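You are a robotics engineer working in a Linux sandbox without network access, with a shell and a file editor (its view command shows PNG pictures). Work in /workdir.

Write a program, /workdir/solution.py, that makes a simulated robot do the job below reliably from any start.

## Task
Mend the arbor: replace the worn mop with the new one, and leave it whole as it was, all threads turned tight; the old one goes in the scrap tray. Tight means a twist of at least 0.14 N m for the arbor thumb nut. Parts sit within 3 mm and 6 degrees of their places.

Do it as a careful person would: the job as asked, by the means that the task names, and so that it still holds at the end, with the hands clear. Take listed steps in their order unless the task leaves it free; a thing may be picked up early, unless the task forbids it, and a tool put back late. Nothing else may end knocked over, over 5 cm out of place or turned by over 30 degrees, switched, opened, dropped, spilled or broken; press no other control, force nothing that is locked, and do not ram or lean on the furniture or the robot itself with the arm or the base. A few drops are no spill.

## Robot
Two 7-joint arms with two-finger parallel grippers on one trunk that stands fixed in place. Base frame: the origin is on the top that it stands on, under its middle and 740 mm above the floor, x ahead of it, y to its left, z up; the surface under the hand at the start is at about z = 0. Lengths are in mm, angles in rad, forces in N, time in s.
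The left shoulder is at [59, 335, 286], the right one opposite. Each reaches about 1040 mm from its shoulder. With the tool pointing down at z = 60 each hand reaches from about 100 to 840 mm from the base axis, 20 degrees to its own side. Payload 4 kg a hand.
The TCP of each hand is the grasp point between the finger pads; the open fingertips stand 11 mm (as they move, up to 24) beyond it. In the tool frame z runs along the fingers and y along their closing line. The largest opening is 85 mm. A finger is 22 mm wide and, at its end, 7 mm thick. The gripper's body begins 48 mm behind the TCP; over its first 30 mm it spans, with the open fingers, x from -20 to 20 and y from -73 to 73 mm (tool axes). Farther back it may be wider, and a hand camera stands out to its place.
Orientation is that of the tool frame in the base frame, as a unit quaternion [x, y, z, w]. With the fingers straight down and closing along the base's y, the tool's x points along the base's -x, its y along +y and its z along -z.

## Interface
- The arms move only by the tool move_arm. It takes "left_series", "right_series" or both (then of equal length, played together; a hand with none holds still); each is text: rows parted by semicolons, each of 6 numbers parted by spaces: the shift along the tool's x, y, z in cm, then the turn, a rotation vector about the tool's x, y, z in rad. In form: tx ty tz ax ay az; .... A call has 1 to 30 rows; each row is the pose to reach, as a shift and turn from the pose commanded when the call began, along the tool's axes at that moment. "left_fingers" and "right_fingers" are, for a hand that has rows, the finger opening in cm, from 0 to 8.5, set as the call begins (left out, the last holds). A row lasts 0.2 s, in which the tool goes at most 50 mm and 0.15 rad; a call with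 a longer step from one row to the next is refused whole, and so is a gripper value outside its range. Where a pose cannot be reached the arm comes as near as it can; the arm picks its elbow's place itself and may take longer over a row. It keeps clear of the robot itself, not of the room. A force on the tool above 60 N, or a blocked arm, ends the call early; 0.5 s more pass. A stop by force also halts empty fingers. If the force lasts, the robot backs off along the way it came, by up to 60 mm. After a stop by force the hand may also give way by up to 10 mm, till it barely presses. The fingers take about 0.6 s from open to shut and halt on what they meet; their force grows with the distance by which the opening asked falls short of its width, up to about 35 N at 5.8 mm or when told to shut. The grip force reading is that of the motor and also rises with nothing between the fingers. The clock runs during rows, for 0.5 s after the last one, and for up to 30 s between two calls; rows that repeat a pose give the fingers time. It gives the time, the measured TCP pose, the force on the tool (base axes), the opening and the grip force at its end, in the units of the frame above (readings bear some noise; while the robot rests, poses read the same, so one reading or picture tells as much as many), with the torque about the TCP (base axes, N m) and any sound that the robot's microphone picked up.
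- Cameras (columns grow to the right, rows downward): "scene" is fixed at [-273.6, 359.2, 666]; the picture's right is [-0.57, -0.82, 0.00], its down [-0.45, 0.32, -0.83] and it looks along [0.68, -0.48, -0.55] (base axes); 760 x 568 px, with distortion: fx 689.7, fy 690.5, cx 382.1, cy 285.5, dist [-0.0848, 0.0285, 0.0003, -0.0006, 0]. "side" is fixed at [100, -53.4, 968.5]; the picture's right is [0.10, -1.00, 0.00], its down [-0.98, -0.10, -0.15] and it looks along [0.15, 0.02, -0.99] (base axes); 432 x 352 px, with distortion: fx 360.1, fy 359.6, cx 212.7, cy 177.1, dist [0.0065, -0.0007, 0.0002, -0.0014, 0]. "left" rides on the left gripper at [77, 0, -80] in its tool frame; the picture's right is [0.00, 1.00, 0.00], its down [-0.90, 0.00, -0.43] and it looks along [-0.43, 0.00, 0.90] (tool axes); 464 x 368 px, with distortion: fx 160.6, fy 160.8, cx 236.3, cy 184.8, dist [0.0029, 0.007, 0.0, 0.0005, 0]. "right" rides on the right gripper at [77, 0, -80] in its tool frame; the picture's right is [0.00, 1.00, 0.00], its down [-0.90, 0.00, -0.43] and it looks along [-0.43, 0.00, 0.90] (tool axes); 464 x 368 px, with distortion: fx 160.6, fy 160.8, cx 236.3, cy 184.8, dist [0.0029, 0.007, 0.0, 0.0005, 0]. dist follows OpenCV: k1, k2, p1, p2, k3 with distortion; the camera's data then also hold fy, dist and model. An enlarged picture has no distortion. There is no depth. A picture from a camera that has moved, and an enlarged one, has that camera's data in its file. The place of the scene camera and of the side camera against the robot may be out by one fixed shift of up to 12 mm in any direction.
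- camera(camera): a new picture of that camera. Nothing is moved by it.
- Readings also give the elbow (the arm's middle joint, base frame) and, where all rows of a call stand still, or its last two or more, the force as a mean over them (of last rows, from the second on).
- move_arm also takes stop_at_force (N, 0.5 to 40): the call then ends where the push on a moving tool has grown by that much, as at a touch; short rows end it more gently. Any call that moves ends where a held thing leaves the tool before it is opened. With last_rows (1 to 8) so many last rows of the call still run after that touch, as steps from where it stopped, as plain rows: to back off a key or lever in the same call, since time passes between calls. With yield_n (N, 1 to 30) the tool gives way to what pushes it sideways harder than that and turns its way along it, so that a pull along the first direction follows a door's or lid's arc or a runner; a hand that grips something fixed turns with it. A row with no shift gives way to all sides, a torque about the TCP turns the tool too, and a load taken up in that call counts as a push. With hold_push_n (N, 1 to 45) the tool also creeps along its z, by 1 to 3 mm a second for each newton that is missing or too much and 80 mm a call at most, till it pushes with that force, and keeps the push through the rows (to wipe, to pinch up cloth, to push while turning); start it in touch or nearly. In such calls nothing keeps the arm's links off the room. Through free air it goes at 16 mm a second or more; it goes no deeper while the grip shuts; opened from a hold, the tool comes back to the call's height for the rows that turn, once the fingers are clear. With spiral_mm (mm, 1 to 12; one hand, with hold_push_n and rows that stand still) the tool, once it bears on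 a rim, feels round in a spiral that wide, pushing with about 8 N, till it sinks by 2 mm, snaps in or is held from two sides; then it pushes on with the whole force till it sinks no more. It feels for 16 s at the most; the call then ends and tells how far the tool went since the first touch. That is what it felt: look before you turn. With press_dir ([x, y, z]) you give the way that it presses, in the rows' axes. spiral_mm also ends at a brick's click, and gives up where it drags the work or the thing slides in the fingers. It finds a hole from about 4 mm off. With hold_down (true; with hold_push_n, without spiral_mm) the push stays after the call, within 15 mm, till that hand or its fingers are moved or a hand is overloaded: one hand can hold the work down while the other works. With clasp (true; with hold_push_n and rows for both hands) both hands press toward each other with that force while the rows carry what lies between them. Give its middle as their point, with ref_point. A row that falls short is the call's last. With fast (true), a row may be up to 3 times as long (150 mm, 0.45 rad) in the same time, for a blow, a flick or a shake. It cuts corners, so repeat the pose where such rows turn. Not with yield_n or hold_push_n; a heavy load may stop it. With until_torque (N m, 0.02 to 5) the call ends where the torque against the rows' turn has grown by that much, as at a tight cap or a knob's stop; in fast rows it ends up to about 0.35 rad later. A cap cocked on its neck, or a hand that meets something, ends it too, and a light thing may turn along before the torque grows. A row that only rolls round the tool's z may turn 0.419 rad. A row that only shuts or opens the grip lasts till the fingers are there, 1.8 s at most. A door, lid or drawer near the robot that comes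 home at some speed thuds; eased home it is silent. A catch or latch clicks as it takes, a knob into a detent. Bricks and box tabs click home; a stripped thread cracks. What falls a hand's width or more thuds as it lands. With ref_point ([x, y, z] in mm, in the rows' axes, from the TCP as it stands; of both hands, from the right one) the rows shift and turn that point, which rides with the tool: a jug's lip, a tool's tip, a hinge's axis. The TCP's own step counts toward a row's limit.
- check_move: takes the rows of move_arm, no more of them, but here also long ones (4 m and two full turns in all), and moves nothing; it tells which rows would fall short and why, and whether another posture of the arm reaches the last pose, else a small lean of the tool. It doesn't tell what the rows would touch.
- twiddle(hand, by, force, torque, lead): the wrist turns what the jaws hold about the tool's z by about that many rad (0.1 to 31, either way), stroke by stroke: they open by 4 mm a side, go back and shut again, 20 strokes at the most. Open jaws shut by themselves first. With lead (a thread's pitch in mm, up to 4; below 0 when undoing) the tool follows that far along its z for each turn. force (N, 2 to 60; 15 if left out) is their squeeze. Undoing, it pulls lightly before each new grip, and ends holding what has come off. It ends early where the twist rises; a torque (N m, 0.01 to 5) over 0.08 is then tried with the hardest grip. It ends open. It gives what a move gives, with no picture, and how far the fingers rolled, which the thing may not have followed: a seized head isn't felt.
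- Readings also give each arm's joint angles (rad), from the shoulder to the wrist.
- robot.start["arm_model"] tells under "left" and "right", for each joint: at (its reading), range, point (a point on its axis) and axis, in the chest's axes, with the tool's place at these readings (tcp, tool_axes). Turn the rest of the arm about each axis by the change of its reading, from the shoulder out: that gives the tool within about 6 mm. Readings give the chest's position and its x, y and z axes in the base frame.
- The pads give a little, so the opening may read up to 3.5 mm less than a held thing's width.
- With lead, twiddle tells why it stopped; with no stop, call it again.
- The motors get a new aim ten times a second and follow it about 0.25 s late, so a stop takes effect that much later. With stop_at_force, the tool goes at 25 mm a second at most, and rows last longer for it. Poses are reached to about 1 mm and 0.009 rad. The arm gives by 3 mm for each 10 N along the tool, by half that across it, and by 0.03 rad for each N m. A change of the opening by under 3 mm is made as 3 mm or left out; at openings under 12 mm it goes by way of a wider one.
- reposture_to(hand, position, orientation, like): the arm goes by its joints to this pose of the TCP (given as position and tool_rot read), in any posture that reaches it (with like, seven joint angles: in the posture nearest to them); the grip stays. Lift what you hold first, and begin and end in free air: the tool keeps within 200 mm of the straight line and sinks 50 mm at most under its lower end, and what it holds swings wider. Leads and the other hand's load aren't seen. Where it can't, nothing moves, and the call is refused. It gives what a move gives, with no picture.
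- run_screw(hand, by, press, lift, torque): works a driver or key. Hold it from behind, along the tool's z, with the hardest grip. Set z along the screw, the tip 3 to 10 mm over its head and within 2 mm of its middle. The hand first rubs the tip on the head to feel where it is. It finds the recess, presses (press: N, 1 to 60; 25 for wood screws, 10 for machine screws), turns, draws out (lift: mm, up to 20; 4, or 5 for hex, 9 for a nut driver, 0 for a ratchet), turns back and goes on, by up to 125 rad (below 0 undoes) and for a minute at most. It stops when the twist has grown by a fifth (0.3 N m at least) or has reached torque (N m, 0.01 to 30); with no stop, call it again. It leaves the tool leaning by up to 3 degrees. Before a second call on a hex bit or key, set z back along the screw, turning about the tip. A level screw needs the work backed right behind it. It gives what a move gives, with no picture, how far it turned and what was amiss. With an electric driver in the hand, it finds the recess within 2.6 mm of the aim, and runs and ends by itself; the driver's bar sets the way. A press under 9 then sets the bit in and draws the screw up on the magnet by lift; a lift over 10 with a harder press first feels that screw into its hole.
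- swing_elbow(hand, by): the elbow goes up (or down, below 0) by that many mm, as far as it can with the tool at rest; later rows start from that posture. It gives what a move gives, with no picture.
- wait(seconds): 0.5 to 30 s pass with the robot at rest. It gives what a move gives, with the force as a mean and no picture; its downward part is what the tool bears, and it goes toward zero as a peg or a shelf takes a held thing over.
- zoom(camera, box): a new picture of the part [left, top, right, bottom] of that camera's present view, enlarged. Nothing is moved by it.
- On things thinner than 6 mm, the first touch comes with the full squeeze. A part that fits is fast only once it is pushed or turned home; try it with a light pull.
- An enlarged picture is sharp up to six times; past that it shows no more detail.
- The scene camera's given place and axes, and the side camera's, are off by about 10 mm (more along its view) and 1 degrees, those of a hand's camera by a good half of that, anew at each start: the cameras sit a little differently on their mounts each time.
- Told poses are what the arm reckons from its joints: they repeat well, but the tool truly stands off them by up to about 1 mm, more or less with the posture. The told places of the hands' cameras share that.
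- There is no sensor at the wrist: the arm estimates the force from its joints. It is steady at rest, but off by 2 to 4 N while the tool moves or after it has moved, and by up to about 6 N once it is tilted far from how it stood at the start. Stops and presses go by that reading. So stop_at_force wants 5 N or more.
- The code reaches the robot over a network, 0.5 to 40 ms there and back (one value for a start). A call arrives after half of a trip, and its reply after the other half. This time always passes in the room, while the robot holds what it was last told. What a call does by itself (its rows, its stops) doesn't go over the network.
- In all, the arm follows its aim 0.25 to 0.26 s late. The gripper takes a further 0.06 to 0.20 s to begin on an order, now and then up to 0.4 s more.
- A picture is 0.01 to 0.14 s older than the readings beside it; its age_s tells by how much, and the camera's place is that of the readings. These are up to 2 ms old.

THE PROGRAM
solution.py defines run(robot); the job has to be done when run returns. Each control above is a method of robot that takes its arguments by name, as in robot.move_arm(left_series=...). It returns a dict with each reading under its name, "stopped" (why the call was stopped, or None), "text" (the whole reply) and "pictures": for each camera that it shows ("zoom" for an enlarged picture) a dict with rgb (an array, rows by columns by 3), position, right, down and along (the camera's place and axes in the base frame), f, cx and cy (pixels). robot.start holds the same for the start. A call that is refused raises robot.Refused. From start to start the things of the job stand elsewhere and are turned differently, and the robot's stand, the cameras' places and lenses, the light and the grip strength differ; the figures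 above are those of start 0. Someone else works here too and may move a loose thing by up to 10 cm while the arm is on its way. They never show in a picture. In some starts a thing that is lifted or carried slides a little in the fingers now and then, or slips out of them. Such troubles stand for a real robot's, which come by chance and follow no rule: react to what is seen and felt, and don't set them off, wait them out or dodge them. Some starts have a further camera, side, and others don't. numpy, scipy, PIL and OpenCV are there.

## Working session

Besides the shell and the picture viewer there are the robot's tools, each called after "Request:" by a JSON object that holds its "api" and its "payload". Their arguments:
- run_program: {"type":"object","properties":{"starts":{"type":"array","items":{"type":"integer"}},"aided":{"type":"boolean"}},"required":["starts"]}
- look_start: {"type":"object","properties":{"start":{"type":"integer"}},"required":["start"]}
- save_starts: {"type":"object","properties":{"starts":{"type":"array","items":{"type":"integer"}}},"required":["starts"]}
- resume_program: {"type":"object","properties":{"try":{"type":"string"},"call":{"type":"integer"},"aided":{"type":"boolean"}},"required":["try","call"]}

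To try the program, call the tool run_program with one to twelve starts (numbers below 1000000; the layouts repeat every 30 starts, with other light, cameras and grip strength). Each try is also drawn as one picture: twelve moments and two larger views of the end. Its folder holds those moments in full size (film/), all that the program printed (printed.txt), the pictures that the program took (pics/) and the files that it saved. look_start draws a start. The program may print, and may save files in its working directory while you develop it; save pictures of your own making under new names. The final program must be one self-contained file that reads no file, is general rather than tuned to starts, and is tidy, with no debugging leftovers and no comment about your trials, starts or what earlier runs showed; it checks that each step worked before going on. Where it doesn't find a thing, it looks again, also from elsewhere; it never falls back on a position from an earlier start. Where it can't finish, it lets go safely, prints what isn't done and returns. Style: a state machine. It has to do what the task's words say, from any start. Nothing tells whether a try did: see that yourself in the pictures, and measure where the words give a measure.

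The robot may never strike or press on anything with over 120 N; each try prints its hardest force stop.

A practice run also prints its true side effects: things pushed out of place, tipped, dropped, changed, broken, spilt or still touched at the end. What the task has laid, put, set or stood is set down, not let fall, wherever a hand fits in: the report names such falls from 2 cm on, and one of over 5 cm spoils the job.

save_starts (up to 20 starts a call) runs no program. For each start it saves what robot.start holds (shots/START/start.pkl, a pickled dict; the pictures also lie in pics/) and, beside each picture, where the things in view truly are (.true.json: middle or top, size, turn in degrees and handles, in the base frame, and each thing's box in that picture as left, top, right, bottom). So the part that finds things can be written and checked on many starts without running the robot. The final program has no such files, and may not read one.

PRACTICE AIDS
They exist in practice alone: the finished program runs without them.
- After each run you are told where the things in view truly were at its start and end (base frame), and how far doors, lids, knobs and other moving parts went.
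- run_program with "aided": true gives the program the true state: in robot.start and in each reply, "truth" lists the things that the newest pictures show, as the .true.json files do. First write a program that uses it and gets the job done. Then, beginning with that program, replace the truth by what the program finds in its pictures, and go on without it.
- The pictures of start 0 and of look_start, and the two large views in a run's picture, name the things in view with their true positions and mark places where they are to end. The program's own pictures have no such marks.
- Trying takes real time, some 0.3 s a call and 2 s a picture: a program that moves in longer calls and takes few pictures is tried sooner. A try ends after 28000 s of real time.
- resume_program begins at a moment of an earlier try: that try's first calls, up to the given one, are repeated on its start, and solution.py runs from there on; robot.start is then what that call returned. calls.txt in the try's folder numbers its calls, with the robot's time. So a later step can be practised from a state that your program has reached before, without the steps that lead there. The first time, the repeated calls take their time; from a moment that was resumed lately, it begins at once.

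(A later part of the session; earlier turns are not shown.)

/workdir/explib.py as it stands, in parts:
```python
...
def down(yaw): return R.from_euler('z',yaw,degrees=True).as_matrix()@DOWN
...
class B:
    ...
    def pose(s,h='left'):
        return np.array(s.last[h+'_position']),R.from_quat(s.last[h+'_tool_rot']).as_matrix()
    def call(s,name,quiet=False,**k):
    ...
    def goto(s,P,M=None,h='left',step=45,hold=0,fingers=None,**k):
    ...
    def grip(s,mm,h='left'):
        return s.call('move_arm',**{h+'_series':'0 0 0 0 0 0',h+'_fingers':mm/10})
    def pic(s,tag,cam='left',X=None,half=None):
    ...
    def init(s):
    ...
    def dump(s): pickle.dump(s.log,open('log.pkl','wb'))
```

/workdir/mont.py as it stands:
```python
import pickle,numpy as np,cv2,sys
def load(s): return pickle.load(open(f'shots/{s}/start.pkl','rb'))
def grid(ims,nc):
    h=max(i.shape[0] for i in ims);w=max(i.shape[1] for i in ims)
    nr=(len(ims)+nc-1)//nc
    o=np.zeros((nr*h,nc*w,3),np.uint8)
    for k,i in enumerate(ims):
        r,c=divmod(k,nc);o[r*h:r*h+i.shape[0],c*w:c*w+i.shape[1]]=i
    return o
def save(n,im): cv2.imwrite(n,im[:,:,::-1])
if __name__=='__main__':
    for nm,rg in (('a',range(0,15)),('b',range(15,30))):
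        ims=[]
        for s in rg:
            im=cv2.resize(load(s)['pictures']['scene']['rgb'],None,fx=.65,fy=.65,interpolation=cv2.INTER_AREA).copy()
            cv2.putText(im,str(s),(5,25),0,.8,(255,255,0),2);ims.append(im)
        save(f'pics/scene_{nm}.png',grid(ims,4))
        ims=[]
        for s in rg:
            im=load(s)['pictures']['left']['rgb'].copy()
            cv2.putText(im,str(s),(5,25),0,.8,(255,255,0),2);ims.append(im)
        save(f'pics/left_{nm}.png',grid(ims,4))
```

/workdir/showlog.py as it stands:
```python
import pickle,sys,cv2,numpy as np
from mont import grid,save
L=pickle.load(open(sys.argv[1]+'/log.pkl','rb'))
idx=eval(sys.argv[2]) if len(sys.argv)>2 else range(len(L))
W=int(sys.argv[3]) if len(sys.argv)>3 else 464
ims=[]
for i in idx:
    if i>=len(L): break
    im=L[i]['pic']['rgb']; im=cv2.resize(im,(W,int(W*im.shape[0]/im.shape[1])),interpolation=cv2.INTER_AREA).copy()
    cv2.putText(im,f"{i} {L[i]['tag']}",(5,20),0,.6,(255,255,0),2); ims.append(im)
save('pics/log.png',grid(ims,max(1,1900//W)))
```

View /workdir/pics/log.png

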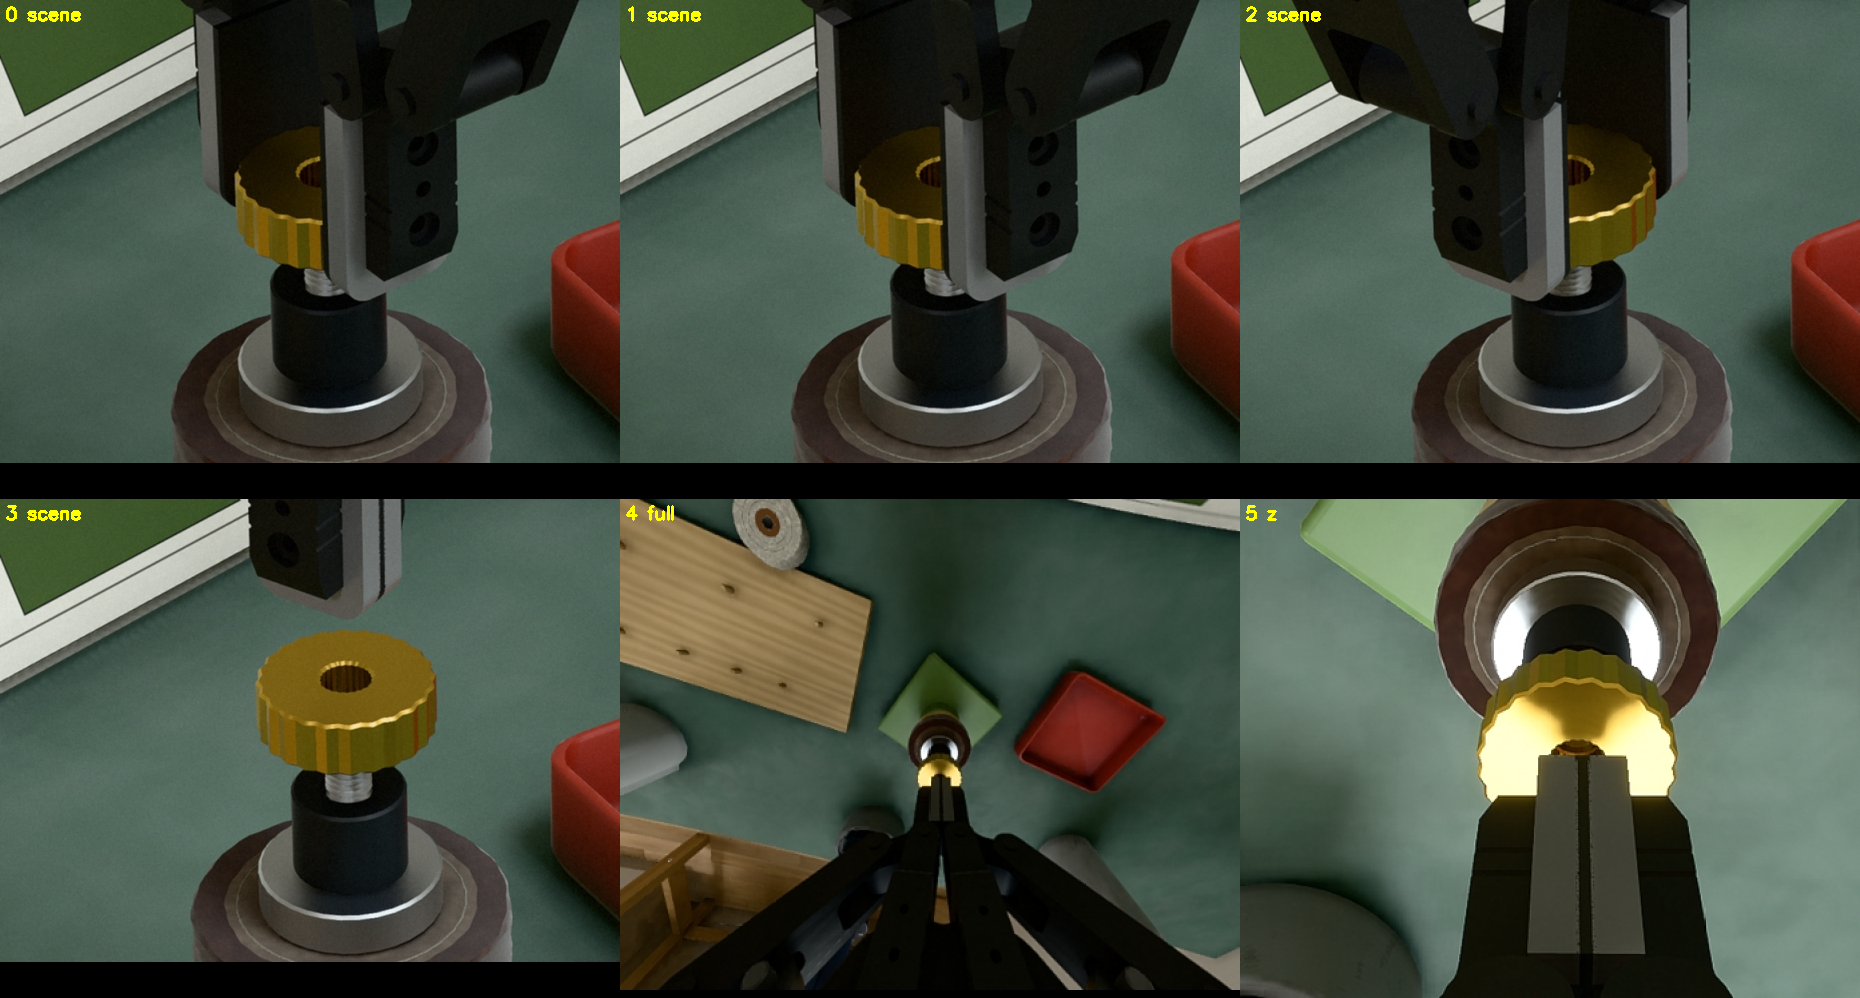

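```bash
cd /workdir; cat explib.py > solution.py; cat >> solution.py <<'E'
def tr(b,r,names=('nut','polishing')):
    print('   TRUTH',[(t['name'][-6:],t['centre'],t['yaw'],t['tilt']) for t in r['truth'] if any(n in t['name'] for n in names) and 'board' not in t['name']])
def run(robot):
    b=B(robot); b.call('wait',seconds=0.5); b.init()
    b.scene=robot.camera(camera='scene')['pictures']['scene']
    b.campose0=b.campose
    b.campose=lambda c: b.scene if c=='scene' else b.campose0(c)
    A=np.array([228.,-32,0])
    b.goto(A+[0,0,162],down(-45))
    z=162
    for stroke in range(5):
        b.grip(45)
        for y in (-135,135,45,-20,-20): b.goto(A+[0,0,z],down(y),quiet=True)
        b.grip(0)
        for k in range(7):
            r=b.call('move_arm',left_series=';'.join(f'0 0 {-0.0155*min(i,6)/6} 0 0 {-0.785*min(i,6)/6}' for i in range(1,9)))
            tr(b,r)
        z=b.pose()[0][2]
        b.pic('scene',cam='scene',X=A+[0,0,130],half=40)
        r=b.call('move_arm',left_series='0 0 -0.15 0 0 0;0 0 -0.3 0 0 0;0 0 -0.3 0 0 0;0 0 -0.3 0 0 0'); tr(b,r)
        if b.pose()[0][2]>z+2:
            print('FREE'); 
            r=b.call('move_arm',left_series='0 0 -1 0 0 0;0 0 -2 0 0 0;0 0 -2 0 0 0;0 0 -2 0 0 0'); tr(b,r)
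            tr(b,b.pic('scene',cam='scene',X=A+[0,0,140],half=40))
            break
        r=b.call('move_arm',left_series='0 0 0.3 0 0 0'); tr(b,r)
    b.dump()
E
```

```text
(no output)
```

Request:
{"api": "resume_program", "payload": {"try": "runs/004_start9", "call": 34, "aided": true}}

```text
start 9: the program ran to its end; ended at 255 s after 23 calls; force stops 0; side effects: pa nut is still touched; picture: runs/006_start9/film.png
truly, at the start (base frame, mm): polishing arbor middle [228.0, -32.0, 70.0], turned -105.0 degrees; felt wheel middle [228.0, -32.0, 72.0], turned -105.0 degrees; new mop middle [340.0, 169.0, 13.0], turned -73.0 degrees; arbor flange middle [228.0, -32.0, 108.0], turned -105.0 degrees; arbor collar middle [228.0, -32.0, 120.0], turned -105.0 degrees; arbor thumb nut middle [228.0, -32.0, 136.0], turned -105.0 degrees; worn mop middle [228.0, -32.0, 97.0], turned -105.0 degrees; scrap top [264.0, -214.0, 4.0], turned -96.0 degrees; arbor leaflet middle [538.0, -28.0, 133.0], turned -80.0 degrees; scrap tray middle [264.0, -214.0, 14.0], turned -96.0 degrees; mop peg board middle [240.0, 210.0, 10.0], turned -90.0 degrees
truly, at the end (base frame, mm): polishing arbor middle [228.0, -32.0, 70.0], turned -105.0 degrees; felt wheel middle [228.0, -32.0, 72.0], turned -105.0 degrees; new mop middle [340.0, 169.0, 13.0], turned -73.0 degrees; arbor flange middle [228.0, -32.0, 108.0], turned -105.0 degrees; arbor collar middle [228.0, -32.0, 120.0], turned -105.0 degrees; arbor thumb nut middle [229.0, -33.0, 167.0], turned 72.0 degrees; worn mop middle [228.0, -32.0, 97.0], turned -105.0 degrees; scrap top [264.0, -214.0, 4.0], turned -96.0 degrees; scrap tray middle [264.0, -214.0, 14.0], turned -96.0 degrees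; mop peg board middle [240.0, 210.0, 10.0], turned -90.0 degrees; arbor leaflet middle [538.0, -28.0, 133.0], turned -80.0 degrees
[2.4, -0.3, 0.0] M [-0.07, 0.7, 0.26] gap 44.4 0.0 j7 -3.021 | None []
move_arm {'left_fingers': 0.0} t 237.7 [228.4 -31.5 162.5] rot [  0.35   0.12 -19.81] F [2.7, 2.9, -0.3] M [-0.24, 0.37, 0.11] gap 29.2 40.0 j7 2.051 | None []
move_arm {} t 239.8 [228.5 -31.8 162.6] rot [ 0.23 -0.12 25.07] F [2.3, 3.1, -0.1] M [-0.2, -0.06, 0.05] gap 29.2 39.9 j7 1.372 | None []
   TRUTH [(' arbor', [228.0, -32.0, 70.0], -105.0, 0), ('mb nut', [228.0, -32.0, 143.0], 162.0, 0)]
move_arm {} t 241.9 [228.7 -31.9 162.8] rot [ 0.12  0.   70.21] F [2.4, -1.5, 1.9] M [0.18, 0.15, -0.09] gap 29.2 40.1 j7 0.686 | None []
   TRUTH [(' arbor', [228.0, -32.0, 70.0], -105.0, 0), ('mb nut', [228.0, -32.0, 143.0], -153.0, 0)]
move_arm {} t 244.0 [228.9 -31.9 163. ] rot [  0.27  -0.14 115.16] F [2.8, 2.1, 0.0] M [-0.06, 0.31, -0.09] gap 29.2 39.0 j7 0.01 | None []
   TRUTH [(' arbor', [228.0, -32.0, 70.0], -105.0, 0), ('mb nut', [228.0, -32.0, 143.0], -108.0, 0)]
move_arm {} t 246.1 [228.9 -31.9 162.9] rot [  0.32   0.   159.96] F [2.7, 2.0, -0.2] M [-0.31, 0.3, 0.09] gap 29.2 40.0 j7 -0.681 | None []
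   TRUTH [(' arbor', [228.0, -32.0, 70.0], -105.0, 0), ('mb nut', [228.0, -32.0, 143.0], -63.0, 0)]
move_arm {} t 248.2 [228.7 -31.7 162.9] rot [   0.16    0.16 -154.71] F [2.7, 1.9, 0.7] M [0.12, 0.08, 0.16] gap 29.2 39.5 j7 -1.372 | None []
   TRUTH [(' arbor', [228.0, -32.0, 70.0], -105.0, 0), ('mb nut', [228.0, -32.0, 143.0], -18.0, 0)]
move_arm {} t 250.3 [228.6 -31.6 163. ] rot [   0.13    0.4  -110.11] F [2.6, 3.5, 1.5] M [0.04, 0.57, -0.16] gap 29.2 40.0 j7 -2.053 | None []
   TRUTH [(' arbor', [228.0, -32.0, 70.0], -105.0, 0), ('mb nut', [228.0, -33.0, 143.0], 27.0, 0)]
move_arm {} t 252.4 [228.4 -31.5 163.1] rot [  0.12  -0.12 -64.68] F [0.3, 2.1, -0.4] M [0.01, 0.24, 0.12] gap 29.2 40.0 j7 -2.731 | None []
   TRUTH [(' arbor', [228.0, -32.0, 70.0], -105.0, 0), ('mb nut', [228.0, -33.0, 144.0], 72.0, 0)]
move_arm {} t 253.7 [228.4 -32.2 166.3] rot [  0.    -0.24 -64.93] F [1.3, 0.3, 0.2] M [0.13, 0.28, 0.06] gap 29.2 40.0 j7 -2.733 | None []
   TRUTH [(' arbor', [228.0, -32.0, 70.0], -105.0, 0), ('mb nut', [228.0, -33.0, 147.0], 72.0, 0)]
FREE
move_arm {} t 255.0 [228.7 -31.9 186.4] rot [  0.    -0.24 -64.93] F [0.2, -0.7, -0.5] M [0.09, 0.23, 0.01] gap 29.2 40.3 j7 -2.747 | None []
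   TRUTH [(' arbor', [228.0, -32.0, 70.0], -105.0, 0), ('mb nut', [229.0, -33.0, 167.0], 72.0, 0)]
   TRUTH [(' arbor', [228.0, -32.0, 70.0], -105.0, 0), ('mb nut', [229.0, -33.0, 167.0], 72.0, 0)]
```

```bash
cd /workdir; d=$(ls -d runs/* | tail -1); cut -c1-230 $d/printed.txt; python3 showlog.py $d "range(6)" 620
```

```text
wait {'seconds': 0.5} t 223.4 [227.9 -31.5 162.5] rot [  1.53  -0.24 -45.54] F [1.2, -0.5, -0.3] M [0.06, 0.25, -0.08] gap 44.4 0.0 j7 -3.068 | None []
[ 76.73   0.78 -80.52] [-0.43 -0.    0.9 ] [-0.  1.  0.]
move_arm {} t 224.2 [228.1 -32.1 161.6] rot [  0.12   0.12 -45.03] F [2.5, -0.3, 0.0] M [-0.08, 0.7, 0.26] gap 44.4 0.0 j7 -3.021 | None []
move_arm {'left_fingers': 4.5} t 224.9 [228.1 -32.3 161.7] rot [  0.12   0.12 -45.13] F [2.4, -0.3, 0.0] M [-0.07, 0.7, 0.26] gap 44.4 0.0 j7 -3.021 | None []
move_arm {'left_fingers': 0.0} t 237.7 [228.4 -31.5 162.5] rot [  0.35   0.12 -19.81] F [2.7, 2.9, -0.3] M [-0.24, 0.37, 0.11] gap 29.2 40.0 j7 2.051 | None []
move_arm {} t 239.8 [228.5 -31.8 162.6] rot [ 0.23 -0.12 25.07] F [2.3, 3.1, -0.1] M [-0.2, -0.06, 0.05] gap 29.2 39.9 j7 1.372 | None []
   TRUTH [(' arbor', [228.0, -32.0, 70.0], -105.0, 0), ('mb nut', [228.0, -32.0, 143.0], 162.0, 0)]
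move_arm {} t 241.9 [228.7 -31.9 162.8] rot [ 0.12  0.   70.21] F [2.4, -1.5, 1.9] M [0.18, 0.15, -0.09] gap 29.2 40.1 j7 0.686 | None []
   TRUTH [(' arbor', [228.0, -32.0, 70.0], -105.0, 0), ('mb nut', [228.0, -32.0, 143.0], -153.0, 0)]
move_arm {} t 244.0 [228.9 -31.9 163. ] rot [  0.27  -0.14 115.16] F [2.8, 2.1, 0.0] M [-0.06, 0.31, -0.09] gap 29.2 39.0 j7 0.01 | None []
   TRUTH [(' arbor', [228.0, -32.0, 70.0], -105.0, 0), ('mb nut', [228.0, -32.0, 143.0], -108.0, 0)]
move_arm {} t 246.1 [228.9 -31.9 162.9] rot [  0.32   0.   159.96] F [2.7, 2.0, -0.2] M [-0.31, 0.3, 0.09] gap 29.2 40.0 j7 -0.681 | None []
   TRUTH [(' arbor', [228.0, -32.0, 70.0], -105.0, 0), ('mb nut', [228.0, -32.0, 143.0], -63.0, 0)]
move_arm {} t 248.2 [228.7 -31.7 162.9] rot [   0.16    0.16 -154.71] F [2.7, 1.9, 0.7] M [0.12, 0.08, 0.16] gap 29.2 39.5 j7 -1.372 | None []
   TRUTH [(' arbor', [228.0, -32.0, 70.0], -105.0, 0), ('mb nut', [228.0, -32.0, 143.0], -18.0, 0)]
move_arm {} t 250.3 [228.6 -31.6 163. ] rot [   0.13    0.4  -110.11] F [2.6, 3.5, 1.5] M [0.04, 0.57, -0.16] gap 29.2 40.0 j7 -2.053 | None []
   TRUTH [(' arbor', [228.0, -32.0, 70.0], -105.0, 0), ('mb nut', [228.0, -33.0, 143.0], 27.0, 0)]
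move_arm {} t 252.4 [228.4 -31.5 163.1] rot [  0.12  -0.12 -64.68] F [0.3, 2.1, -0.4] M [0.01, 0.24, 0.12] gap 29.2 40.0 j7 -2.731 | None []
   TRUTH [(' arbor', [228.0, -32.0, 70.0], -105.0, 0), ('mb nut', [228.0, -33.0, 144.0], 72.0, 0)]
move_arm {} t 253.7 [228.4 -32.2 166.3] rot [  0.    -0.24 -64.93] F [1.3, 0.3, 0.2] M [0.13, 0.28, 0.06] gap 29.2 40.0 j7 -2.733 | None []
   TRUTH [(' arbor', [228.0, -32.0, 70.0], -105.0, 0), ('mb nut', [228.0, -33.0, 147.0], 72.0, 0)]
FREE
move_arm {} t 255.0 [228.7 -31.9 186.4] rot [  0.    -0.24 -64.93] F [0.2, -0.7, -0.5] M [0.09, 0.23, 0.01] gap 29.2 40.3 j7 -2.747 | None []
   TRUTH [(' arbor', [228.0, -32.0, 70.0], -105.0, 0), ('mb nut', [229.0, -33.0, 167.0], 72.0, 0)]
   TRUTH [(' arbor', [228.0, -32.0, 70.0], -105.0, 0), ('mb nut', [229.0, -33.0, 167.0], 72.0, 0)]
```

```bash
cd /workdir; cat explib.py > solution.py; cat >> solution.py <<'E'
def tr(b,r=None,names=('nut','polishing')):
    r=r or b.last
    print('   TRUTH',[(t['name'][-6:],t['centre'],t['yaw'],t['tilt']) for t in r['truth'] if any(n in t['name'] for n in names) and 'board' not in t['name']])
def go(b,P,M,**k):
    b.goto(P,M,quiet=True,**k); b.goto(P,M,**k)
def run(robot):
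    b=B(robot); b.call('wait',seconds=0.5); b.init()
    b.scene=robot.camera(camera='scene')['pictures']['scene']
    b.campose0=b.campose
    b.campose=lambda c: b.scene if c=='scene' else b.campose0(c)
    A=np.array([228.,-32,0])
    b.goto(A+[0,0,200],down(-65))
    b.goto(A+[0,0,200],down(200)); b.goto(A+[0,0,200],down(100)); M=down(0); b.goto(A+[0,0,200],M)
    def hand(tag,dz=-18,half=25):
        b.pic(tag,X=b.pose()[0]+[0,0,dz],half=half)
    hand('nut in hand',-12)
    b.pic('scene',cam='scene',X=b.pose()[0]+[0,0,-20],half=40)
    spots={'nut':np.array([350.,40,0]),'collar':np.array([350.,-40,0]),'flange':np.array([365.,-115,0])}
    def put(n,zest,op):
        S=spots[n]
        b.goto(S+[0,0,200],M); go(b,S+[0,0,zest+6],M)
        b.goto(S+[0,0,zest-4],M,step=1,stop_at_force=5); tr(b,names=(n,))
        b.grip(op); tr(b,names=(n,))
        b.pic('scene',cam='scene',X=S+[0,0,10],half=40)
        b.goto(S+[0,0,60],M); b.pic(n+' on table',X=S+[0,0,10],half=30)
        b.goto(S+[0,0,200],M)
    put('nut',26,45)
    for n,z,op,w in (('collar',140,40,20),('flange',129.5,48,32),('worn',111,72,56)):
        b.grip(op)
        go(b,A+[0,0,185],M); b.pic(n+' on arbor',X=A+[0,0,125],half=35)
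        go(b,A+[0,0,z],M); b.pic('scene',cam='scene',X=A+[0,0,z-20],half=40)
        b.grip(0); hand(n+' gripped',half=35)
        b.goto(A+[0,0,190],M,step=5,stop_at_force=10); tr(b,names=(n,'polishing'))
        hand(n+' in hand',half=35)
        if n!='worn': put(n,28 if n=='collar' else 25.5,op)
    Tr=np.array([264,-214,0.])
    b.goto(Tr+[0,0,190],M); b.goto(Tr+[0,0,35],M); b.goto(Tr+[0,0,20],M,step=1,stop_at_force=5); tr(b,names=('worn',))
    b.grip(68); b.pic('scene',cam='scene',X=Tr+[0,0,20],half=70); b.goto(Tr+[0,0,190],M); b.pic('tray',X=Tr,half=70)
    go(b,A+[0,0,185],M); b.pic('spindle',X=A+[0,0,125],half=35); b.pic('scene',cam='scene',X=A+[0,0,110],half=40);b.pic('full')
    S=np.array([400,100,0.])
    b.goto(S+[0,0,185],M)
    S=np.array([345,105,0.])
    for op in (0,20,32,45):
        b.goto(S+[0,0,40],M); b.grip(op); go(b,S+[0,0,30],M); b.goto(S+[0,0,8],M,step=1,stop_at_force=5); b.call('wait',seconds=0.5)
    S=np.array([130,-130,0.]);b.goto([345,105,190],M);b.goto(S+[20,0,190],M)
    b.dump()
E
```

```text
(no output)
```

Request:
{"api": "resume_program", "payload": {"try": "runs/006_start9", "call": 57, "aided": true}}

```text
start 9: the program ran to its end; ended at 368 s after 109 calls; force stops 0; side effects: none; picture: runs/007_start9/film.png
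truly, at the start (base frame, mm): polishing arbor middle [228.0, -32.0, 70.0], turned -105.0 degrees; felt wheel middle [228.0, -32.0, 72.0], turned -105.0 degrees; new mop middle [340.0, 169.0, 13.0], turned -73.0 degrees; arbor flange middle [228.0, -32.0, 108.0], turned -105.0 degrees; arbor collar middle [228.0, -32.0, 120.0], turned -105.0 degrees; arbor thumb nut middle [228.0, -32.0, 136.0], turned -105.0 degrees; worn mop middle [228.0, -32.0, 97.0], turned -105.0 degrees; scrap top [264.0, -214.0, 4.0], turned -96.0 degrees; arbor leaflet middle [538.0, -28.0, 133.0], turned -80.0 degrees; scrap tray middle [264.0, -214.0, 14.0], turned -96.0 degrees; mop peg board middle [240.0, 210.0, 10.0], turned -90.0 degrees
truly, at the end (base frame, mm): polishing arbor middle [228.0, -32.0, 70.0], turned -105.0 degrees; felt wheel middle [228.0, -32.0, 72.0], turned -105.0 degrees; brass spacer middle [228.0, -32.0, 84.0], turned -105.0 degrees; new mop middle [340.0, 169.0, 13.0], turned -73.0 degrees; arbor flange middle [364.0, -116.0, 4.0], turned -105.0 degrees; arbor collar middle [351.0, -41.0, 8.0], turned -106.0 degrees; arbor thumb nut middle [350.0, 40.0, 7.0], turned 137.0 degrees; worn mop middle [264.0, -214.0, 11.0], turned -105.0 degrees; scrap top [264.0, -214.0, 4.0], turned -96.0 degrees; scrap tray middle [264.0, -214.0, 14.0], turned -96.0 degrees; mop peg board middle [240.0, 210.0, 10.0], turned -90.0 degrees; arbor leaflet middle [538.0, -28.0, 133.0], turned -80.0 degrees
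nds': 0.5} t 350.4 [345.2 104.9  24.8] rot [0.23 0.11 0.34] F [1.8, 0.3, 1.4] M [-0.11, 0.42, 0.09] gap 20.0 0.1 j7 2.218 | None []
move_arm {} t 351.1 [344.4 105.3  39.8] rot [-0.11 -0.34 -0.23] F [-0.7, -0.3, 0.1] M [0.16, -0.06, -0.06] gap 20.0 0.0 j7 2.229 | None []
move_arm {'left_fingers': 3.2} t 352.0 [344.4 105.3  39.8] rot [-0.11 -0.34 -0.23] F [-0.7, -0.2, 0.0] M [0.14, -0.08, -0.05] gap 32.0 0.1 j7 2.229 | None []
move_arm {} t 353.4 [345.  104.5  30.5] rot [0.23 0.11 0.23] F [1.4, -0.2, -1.0] M [-0.17, 0.12, -0.05] gap 32.0 0.0 j7 2.217 | None []
move_arm {'stop_at_force': 5} t 355.9 [345.  105.2  24. ] rot [0.23 0.11 0.34] F [0.8, -0.7, 0.5] M [0.08, 0.28, -0.01] gap 32.0 0.1 j7 2.21 | stopped in row 10 (left hand): the force on the tool changed by as much as was asked; the commanded pose now lies on the row's line, as far along as the tool got ["stopped in row 10 (left hand): the force on the tool changed by as much as was asked; the commanded pose now lies on the row's line, as far along as the tool got"]
wait {'seconds': 0.5} t 356.9 [345.1 105.   24. ] rot [0.23 0.11 0.34] F [0.9, -0.8, 0.3] M [0.08, 0.3, -0.01] gap 32.0 0.1 j7 2.21 | None []
move_arm {} t 357.6 [344.7 105.7  39.2] rot [-0.11 -0.34 -0.23] F [2.0, -0.8, 1.3] M [0.04, 0.43, 0.11] gap 32.0 0.1 j7 2.218 | None []
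move_arm {'left_fingers': 4.5} t 358.6 [344.7 105.8  39.3] rot [-0.11 -0.34 -0.23] F [1.5, -0.3, 1.1] M [0.08, 0.29, 0.02] gap 44.9 0.0 j7 2.22 | None []
move_arm {} t 360.0 [344.8 104.8  29.9] rot [-0.46  0.    0.34] F [1.5, 0.5, -0.7] M [0.01, 0.25, 0.18] gap 44.9 0.0 j7 2.215 | None []
move_arm {'stop_at_force': 5} t 362.5 [345.2 104.7  22.3] rot [-0.34  0.11  0.34] F [1.4, 1.7, 0.7] M [-0.25, 0.38, 0.17] gap 44.9 0.2 j7 2.206 | stopped in row 10 (left hand): the force on the tool changed by as much as was asked; the commanded pose now lies on the row's line, as far along as the tool got ["stopped in row 10 (left hand): the force on the tool changed by as much as was asked; the commanded pose now lies on the row's line, as far along as the tool got"]
wait {'seconds': 0.5} t 363.5 [344.6 105.5  22.8] rot [-0.46  0.    0.34] F [1.0, 1.0, 0.3] M [-0.08, 0.18, 0.16] gap 44.9 0.1 j7 2.206 | None []
move_arm {} t 364.9 [345.3 104.5 189.8] rot [ 0.23  0.11 -0.23] F [1.7, 1.2, 0.0] M [-0.25, 0.32, 0.04] gap 44.9 0.1 j7 2.349 | None []
move_arm {} t 367.6 [ 151.1 -130.3  189.7] rot [ 0.23  0.11 -0.23] F [0.4, 1.3, 1.1] M [-0.15, 0.17, -0.01] gap 44.9 0.0 j7 1.578 | None []
```

```bash
cd /workdir; tail -3 runs/006_start9/calls.txt; d=$(ls -d runs/* | tail -1); cut -c1-200 $d/printed.txt; python3 showlog.py $d "range(40)" 464
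```

```text
55 253.7 s move_arm
56 255.0 s move_arm
57 255.0 s zoom
wait {'seconds': 0.5} t 256.1 [228.6 -31.7 186.6] rot [  0.    -0.24 -64.93] F [0.3, -0.6, -0.6] M [0.08, 0.23, 0.03] gap 29.2 39.9 j7 -2.747 | None []
[ 77.05   0.79 -80.46] [-0.43  0.    0.9 ] [-0.  1. -0.]
move_arm {} t 256.8 [227.8 -32.1 199.8] rot [  0.12   0.36 -64.93] F [0.7, 1.1, -0.2] M [-0.08, 0.24, -0.13] gap 29.2 39.7 j7 -2.765 | None []
move_arm {} t 259.7 [228.1 -33.3 200.2] rot [   0.16   -0.   -159.96] F [1.0, 0.5, 0.4] M [-0.12, 0.38, 0.01] gap 29.2 39.2 j7 -1.316 | None []
move_arm {} t 263.0 [227.5 -31.2 199.4] rot [ 0.    0.13 99.82] F [1.3, -1.2, 0.2] M [0.04, 0.31, 0.08] gap 29.2 40.4 j7 0.3 | None []
move_arm {} t 266.1 [228.3 -31.8 200.3] rot [ 0.11 -0.34  0.23] F [1.5, -2.4, -0.4] M [0.38, 0.39, 0.08] gap 29.2 40.4 j7 1.874 | None []
move_arm {} t 267.4 [350.8  39.6 199.1] rot [-0.34  0.23 -0.23] F [0.1, 1.1, -1.5] M [-0.25, 0.25, 0.06] gap 29.2 39.8 j7 2.258 | None []
move_arm {} t 269.4 [349.9  40.1  31.9] rot [-0.23 -0.11  0.34] F [1.8, -0.3, -0.8] M [-0.11, 0.33, 0.04] gap 29.2 39.7 j7 2.154 | None []
move_arm {'stop_at_force': 5} t 271.6 [349.5  40.3  26.6] rot [-0.23 -0.11  0.34] F [1.8, 0.4, 1.5] M [-0.13, 0.33, 0.11] gap 29.2 39.7 j7 2.149 | stopped in row 8 (left hand): the force on the tool c
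   TRUTH [('mb nut', [350.0, 40.0, 7.0], 137.0, 0)]
move_arm {'left_fingers': 4.5} t 272.5 [349.5  40.4  26.5] rot [-0.23  0.    0.34] F [2.0, 0.4, 1.2] M [-0.13, 0.33, 0.11] gap 45.3 0.1 j7 2.149 | None []
   TRUTH [('mb nut', [350.0, 40.0, 7.0], 137.0, 0)]
move_arm {} t 273.4 [350.5  40.2  60.3] rot [ 0.    0.34 -0.23] F [2.2, 1.4, 0.2] M [-0.04, 0.42, 0.03] gap 45.3 0.1 j7 2.171 | None []
move_arm {} t 274.7 [349.2  39.7 200.2] rot [ 0.   -0.23 -0.23] F [0.8, -0.7, 0.7] M [0.13, 0.17, -0.1] gap 45.3 0.0 j7 2.243 | None []
move_arm {'left_fingers': 4.0} t 275.4 [349.3  39.7 200.3] rot [ 0.   -0.23 -0.23] F [0.3, -0.7, 0.3] M [0.0, 0.29, -0.15] gap 40.0 0.1 j7 2.244 | None []
move_arm {} t 277.4 [229.  -31.7 185.3] rot [-0.23  0.34  0.11] F [0.6, -0.3, 2.1] M [-0.11, 0.23, -0.05] gap 40.0 0.1 j7 1.868 | None []
move_arm {} t 279.0 [227.6 -31.8 139.9] rot [ 0.11 -0.11 -0.46] F [1.6, -0.5, -0.2] M [-0.06, 0.26, 0.07] gap 40.0 0.0 j7 1.822 | None []
move_arm {'left_fingers': 0.0} t 280.1 [227.7 -31.9 139.9] rot [ 0.11 -0.11 -0.46] F [1.4, -0.4, -0.2] M [-0.07, 0.24, 0.08] gap 19.1 39.8 j7 1.822 | None []
move_arm {'stop_at_force': 10} t 282.9 [228.5 -31.9 190.2] rot [ 0.   -0.11  0.11] F [2.3, 0.8, -1.3] M [-0.13, 0.46, -0.03] gap 19.1 40.1 j7 1.868 | None []
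   TRUTH [(' arbor', [228.0, -32.0, 70.0], -105.0, 0), ('collar', [229.0, -33.0, 170.0], -105.0, 0)]
move_arm {} t 284.0 [350.5 -39.8 198.9] rot [0.11 0.11 0.11] F [0.8, 0.6, 1.4] M [-0.13, 0.28, -0.01] gap 19.1 40.0 j7 2.094 | None []
move_arm {} t 286.1 [349.7 -40.3  33.4] rot [0.11 0.   0.11] F [0.9, -0.3, 2.2] M [0.15, 0.13, -0.06] gap 19.1 39.9 j7 2.03 | None []
move_arm {'stop_at_force': 5} t 288.8 [350.6 -40.2  28.3] rot [-0.34  0.34  0.11] F [2.7, -1.8, 0.2] M [0.39, 0.48, 0.2] gap 19.1 39.4 j7 2.035 | stopped in row 10 (left hand): the force on the tool c
   TRUTH [('collar', [351.0, -41.0, 8.0], -106.0, 0)]
move_arm {'left_fingers': 4.0} t 289.9 [350.6 -40.2  28.2] rot [-0.34  0.34  0.11] F [2.6, -1.6, -0.3] M [0.36, 0.49, 0.18] gap 40.0 0.1 j7 2.035 | None []
   TRUTH [('collar', [351.0, -41.0, 8.0], -106.0, 0)]
move_arm {} t 290.7 [349.4 -39.7  60.8] rot [ 0.   -0.11 -0.46] F [2.1, -0.3, 0.6] M [-0.17, 0.38, -0.2] gap 40.0 0.0 j7 2.042 | None []
move_arm {} t 292.0 [349.5 -39.4 199.7] rot [-0.23 -0.34  0.11] F [3.1, -0.8, 0.0] M [0.01, 0.47, -0.1] gap 40.0 0.1 j7 2.098 | None []
move_arm {'left_fingers': 4.8} t 292.9 [349.7 -39.5 199.1] rot [0.   0.   0.11] F [2.1, -0.1, 1.2] M [-0.08, 0.34, 0.13] gap 48.1 0.0 j7 2.1 | None []
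move_arm {} t 294.9 [228.4 -32.3 184.8] rot [ 0.   -0.11  0.11] F [2.3, 0.7, -0.1] M [0.18, 0.65, 0.02] gap 48.1 0.1 j7 1.85 | None []
move_arm {} t 296.5 [228.  -31.  130.1] rot [0.11 0.   0.  ] F [2.3, -0.4, 0.8] M [0.09, 0.4, 0.16] gap 48.1 0.0 j7 1.822 | None []
move_arm {'left_fingers': 0.0} t 297.4 [228.8 -31.7 130. ] rot [0.11 0.   0.  ] F [0.7, 0.1, 0.5] M [-0.06, 0.27, 0.12] gap 30.8 39.4 j7 1.824 | None []
move_arm {'stop_at_force': 10} t 300.5 [227.7 -31.9 191.1] rot [0.11 0.   0.  ] F [2.1, 0.4, -0.4] M [-0.12, 0.46, -0.07] gap 30.8 39.5 j7 1.859 | None []
   TRUTH [(' arbor', [228.0, -32.0, 70.0], -105.0, 0), ('flange', [227.0, -33.0, 169.0], -105.0, 0)]
move_arm {} t 302.6 [ 363.9 -115.5  199.6] rot [-0.34  0.23 -0.11] F [1.6, 0.4, -0.1] M [-0.11, 0.6, 0.01] gap 30.8 39.7 j7 2.042 | None []
move_arm {} t 305.3 [ 364.5 -115.6   32. ] rot [-0.11  0.34  0.  ] F [1.8, 0.5, 0.9] M [0.01, 0.31, 0.05] gap 30.8 39.4 j7 1.99 | None []
move_arm {'stop_at_force': 5} t 307.8 [ 365.1 -115.1   26.5] rot [0.23 0.   0.  ] F [1.5, -0.2, 2.5] M [0.07, 0.17, 0.04] gap 30.8 39.7 j7 1.983 | stopped in row 10 (left hand): the force on the tool 
   TRUTH [('flange', [364.0, -116.0, 4.0], -105.0, 0)]
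move_arm {'left_fingers': 4.8} t 308.9 [ 365.1 -115.1   26.4] rot [0.23 0.11 0.  ] F [1.7, -0.5, 2.2] M [0.09, 0.2, 0.04] gap 48.1 0.1 j7 1.983 | None []
   TRUTH [('flange', [364.0, -116.0, 4.0], -105.0, 0)]
move_arm {} t 309.6 [ 364.3 -114.8   59.9] rot [-0.23 -0.23 -0.11] F [1.0, 0.9, -0.6] M [-0.17, 0.14, 0.1] gap 48.1 0.1 j7 1.986 | None []
move_arm {} t 311.7 [ 365.5 -115.9  199.5] rot [-0.11  0.11  0.  ] F [0.3, 0.6, 0.9] M [-0.04, 0.14, 0.07] gap 48.1 0.1 j7 2.039 | None []
move_arm {'left_fingers': 7.2} t 313.6 [ 365.3 -115.6  200.2] rot [-0.11  0.11  0.  ] F [0.4, 0.2, -0.1] M [0.11, 0.14, 0.12] gap 72.0 0.1 j7 2.039 | None []
move_arm {} t 315.7 [228.2 -32.2 184.5] rot [ 0.34 -0.34  0.  ] F [1.6, 0.8, 0.7] M [-0.11, 0.31, -0.05] gap 72.0 0.0 j7 1.84 | None []
move_arm {} t 317.4 [228.  -32.5 111.7] rot [-0.23  0.    0.  ] F [-0.3, -0.9, 0.4] M [0.06, 0.19, 0.03] gap 72.0 0.1 j7 1.805 | None []
move_arm {'left_fingers': 0.0} t 319.0 [228.  -32.  111.8] rot [-0.11  0.    0.  ] F [-0.1, -0.8, -0.5] M [-0.03, 0.07, -0.1] gap 53.6 39.8 j7 1.805 | None []
move_arm {'stop_at_force': 10} t 322.7 [228.4 -31.7 190.2] rot [-0.11  0.    0.  ] F [2.6, 0.1, 0.1] M [0.01, 0.59, 0.14] gap 53.6 39.5 j7 1.859 | None []
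   TRUTH [(' arbor', [228.0, -32.0, 70.0], -105.0, 0), ('rn mop', [229.0, -32.0, 176.0], -105.0, 1)]
move_arm {} t 324.2 [ 263.6 -214.6  189.5] rot [0. 0. 0.] F [1.9, 0.4, 1.3] M [0.0, 0.49, 0.06] gap 53.6 40.1 j7 1.792 | None []
move_arm {} t 325.5 [ 264.5 -213.5   34.6] rot [-0.23  0.    0.  ] F [0.0, -0.1, 0.0] M [-0.04, 0.27, 0.08] gap 53.6 39.9 j7 1.756 | None []
move_arm {'stop_at_force': 5} t 328.6 [ 264.5 -214.1   26.3] rot [-0.11  0.   -0.11] F [3.0, 0.8, 0.4] M [0.04, 0.59, 0.15] gap 53.6 39.5 j7 1.754 | stopped in row 13 (left hand): the force on the too
   TRUTH [('rn mop', [264.0, -215.0, 12.0], -105.0, 1)]
move_arm {'left_fingers': 6.8} t 329.5 [ 264.4 -214.    26.2] rot [-0.11  0.    0.  ] F [2.8, 0.9, -0.1] M [0.03, 0.59, 0.15] gap 68.1 0.2 j7 1.754 | None []
move_arm {} t 331.6 [ 263.1 -214.5  189.7] rot [ 0.23 -0.11 -0.11] F [1.9, -1.0, 0.1] M [0.03, 0.48, 0.12] gap 68.1 0.1 j7 1.784 | None []
move_arm {} t 334.5 [227.5 -32.4 185.2] rot [-0.23  0.23  0.46] F [0.5, -0.3, 0.6] M [0.04, 0.12, -0.02] gap 68.1 0.1 j7 1.847 | None []
move_arm {} t 336.1 [400.8  99.8 185.5] rot [0.   0.11 0.11] F [1.3, -0.4, 0.0] M [0.03, 0.32, 0.16] gap 68.1 0.0 j7 2.426 | None []
move_arm {} t 337.5 [345.2 105.1  39.6] rot [ 0.   -0.23 -0.34] F [2.0, -0.4, 0.3] M [0.06, 0.34, 0.22] gap 68.1 0.1 j7 2.248 | None []
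move_arm {'left_fingers': 0.0} t 338.8 [344.9 105.1  39.2] rot [ 0.   -0.23 -0.23] F [1.9, -0.5, 0.3] M [0.0, 0.39, 0.17] gap 0.0 28.6 j7 2.246 | None []
move_arm {} t 341.0 [344.5 105.8  30.6] rot [0.34 0.23 0.34] F [2.0, -0.4, 1.4] M [0.06, 0.31, 0.07] gap 0.0 28.7 j7 2.234 | None []
move_arm {'stop_at_force': 5} t 343.2 [345.2 105.5  24.4] rot [0.34 0.23 0.34] F [1.6, -0.1, 1.0] M [-0.14, 0.37, 0.04] gap 0.0 29.1 j7 2.229 | stopped in row 8 (left hand): the force on the tool chan
wait {'seconds': 0.5} t 344.2 [345.2 105.4  24.4] rot [0.34 0.23 0.34] F [1.6, -0.1, 0.9] M [-0.13, 0.37, 0.03] gap 0.0 29.0 j7 2.229 | None []
move_arm {} t 344.9 [344.7 105.4  39.5] rot [-0.46  0.11 -0.23] F [1.8, -0.8, 0.3] M [0.11, 0.34, -0.1] gap 0.0 28.5 j7 2.248 | None []
move_arm {'left_fingers': 2.0} t 346.0 [344.7 105.3  39.5] rot [-0.46  0.11 -0.23] F [1.7, -0.8, 0.4] M [0.11, 0.32, -0.11] gap 20.0 0.0 j7 2.248 | None []
move_arm {} t 347.4 [345.1 104.9  29.4] rot [ 0.   -0.23  0.34] F [0.9, 0.1, 0.3] M [-0.1, 0.29, 0.11] gap 20.0 0.0 j7 2.222 | None []
move_arm {'stop_at_force': 5} t 349.4 [345.1 105.1  24.8] rot [-0.11 -0.23  0.34] F [1.3, 0.4, 1.3] M [0.02, 0.22, 0.03] gap 20.0 0.0 j7 2.217 | stopped in row 8 (left hand): the force on the tool cha
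wait {'seconds': 0.5} t 350.4 [345.2 104.9  24.8] rot [0.23 0.11 0.34] F [1.8, 0.3, 1.4] M [-0.11, 0.42, 0.09] gap 20.0 0.1 j7 2.218 | None []
move_arm {} t 351.1 [344.4 105.3  39.8] rot [-0.11 -0.34 -0.23] F [-0.7, -0.3, 0.1] M [0.16, -0.06, -0.06] gap 20.0 0.0 j7 2.229 | None []
move_arm {'left_fingers': 3.2} t 352.0 [344.4 105.3  39.8] rot [-0.11 -0.34 -0.23] F [-0.7, -0.2, 0.0] M [0.14, -0.08, -0.05] gap 32.0 0.1 j7 2.229 | None []
move_arm {} t 353.4 [345.  104.5  30.5] rot [0.23 0.11 0.23] F [1.4, -0.2, -1.0] M [-0.17, 0.12, -0.05] gap 32.0 0.0 j7 2.217 | None []
move_arm {'stop_at_force': 5} t 355.9 [345.  105.2  24. ] rot [0.23 0.11 0.34] F [0.8, -0.7, 0.5] M [0.08, 0.28, -0.01] gap 32.0 0.1 j7 2.21 | stopped in row 10 (left hand): the force on the tool chan
wait {'seconds': 0.5} t 356.9 [345.1 105.   24. ] rot [0.23 0.11 0.34] F [0.9, -0.8, 0.3] M [0.08, 0.3, -0.01] gap 32.0 0.1 j7 2.21 | None []
move_arm {} t 357.6 [344.7 105.7  39.2] rot [-0.11 -0.34 -0.23] F [2.0, -0.8, 1.3] M [0.04, 0.43, 0.11] gap 32.0 0.1 j7 2.218 | None []
move_arm {'left_fingers': 4.5} t 358.6 [344.7 105.8  39.3] rot [-0.11 -0.34 -0.23] F [1.5, -0.3, 1.1] M [0.08, 0.29, 0.02] gap 44.9 0.0 j7 2.22 | None []
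move_arm {} t 360.0 [344.8 104.8  29.9] rot [-0.46  0.    0.34] F [1.5, 0.5, -0.7] M [0.01, 0.25, 0.18] gap 44.9 0.0 j7 2.215 | None []
move_arm {'stop_at_force': 5} t 362.5 [345.2 104.7  22.3] rot [-0.34  0.11  0.34] F [1.4, 1.7, 0.7] M [-0.25, 0.38, 0.17] gap 44.9 0.2 j7 2.206 | stopped in row 10 (left hand): the force on the tool c
wait {'seconds': 0.5} t 363.5 [344.6 105.5  22.8] rot [-0.46  0.    0.34] F [1.0, 1.0, 0.3] M [-0.08, 0.18, 0.16] gap 44.9 0.1 j7 2.206 | None []
move_arm {} t 364.9 [345.3 104.5 189.8] rot [ 0.23  0.11 -0.23] F [1.7, 1.2, 0.0] M [-0.25, 0.32, 0.04] gap 44.9 0.1 j7 2.349 | None []
move_arm {} t 367.6 [ 151.1 -130.3  189.7] rot [ 0.23  0.11 -0.23] F [0.4, 1.3, 1.1] M [-0.15, 0.17, -0.01] gap 44.9 0.0 j7 1.578 | None []
```

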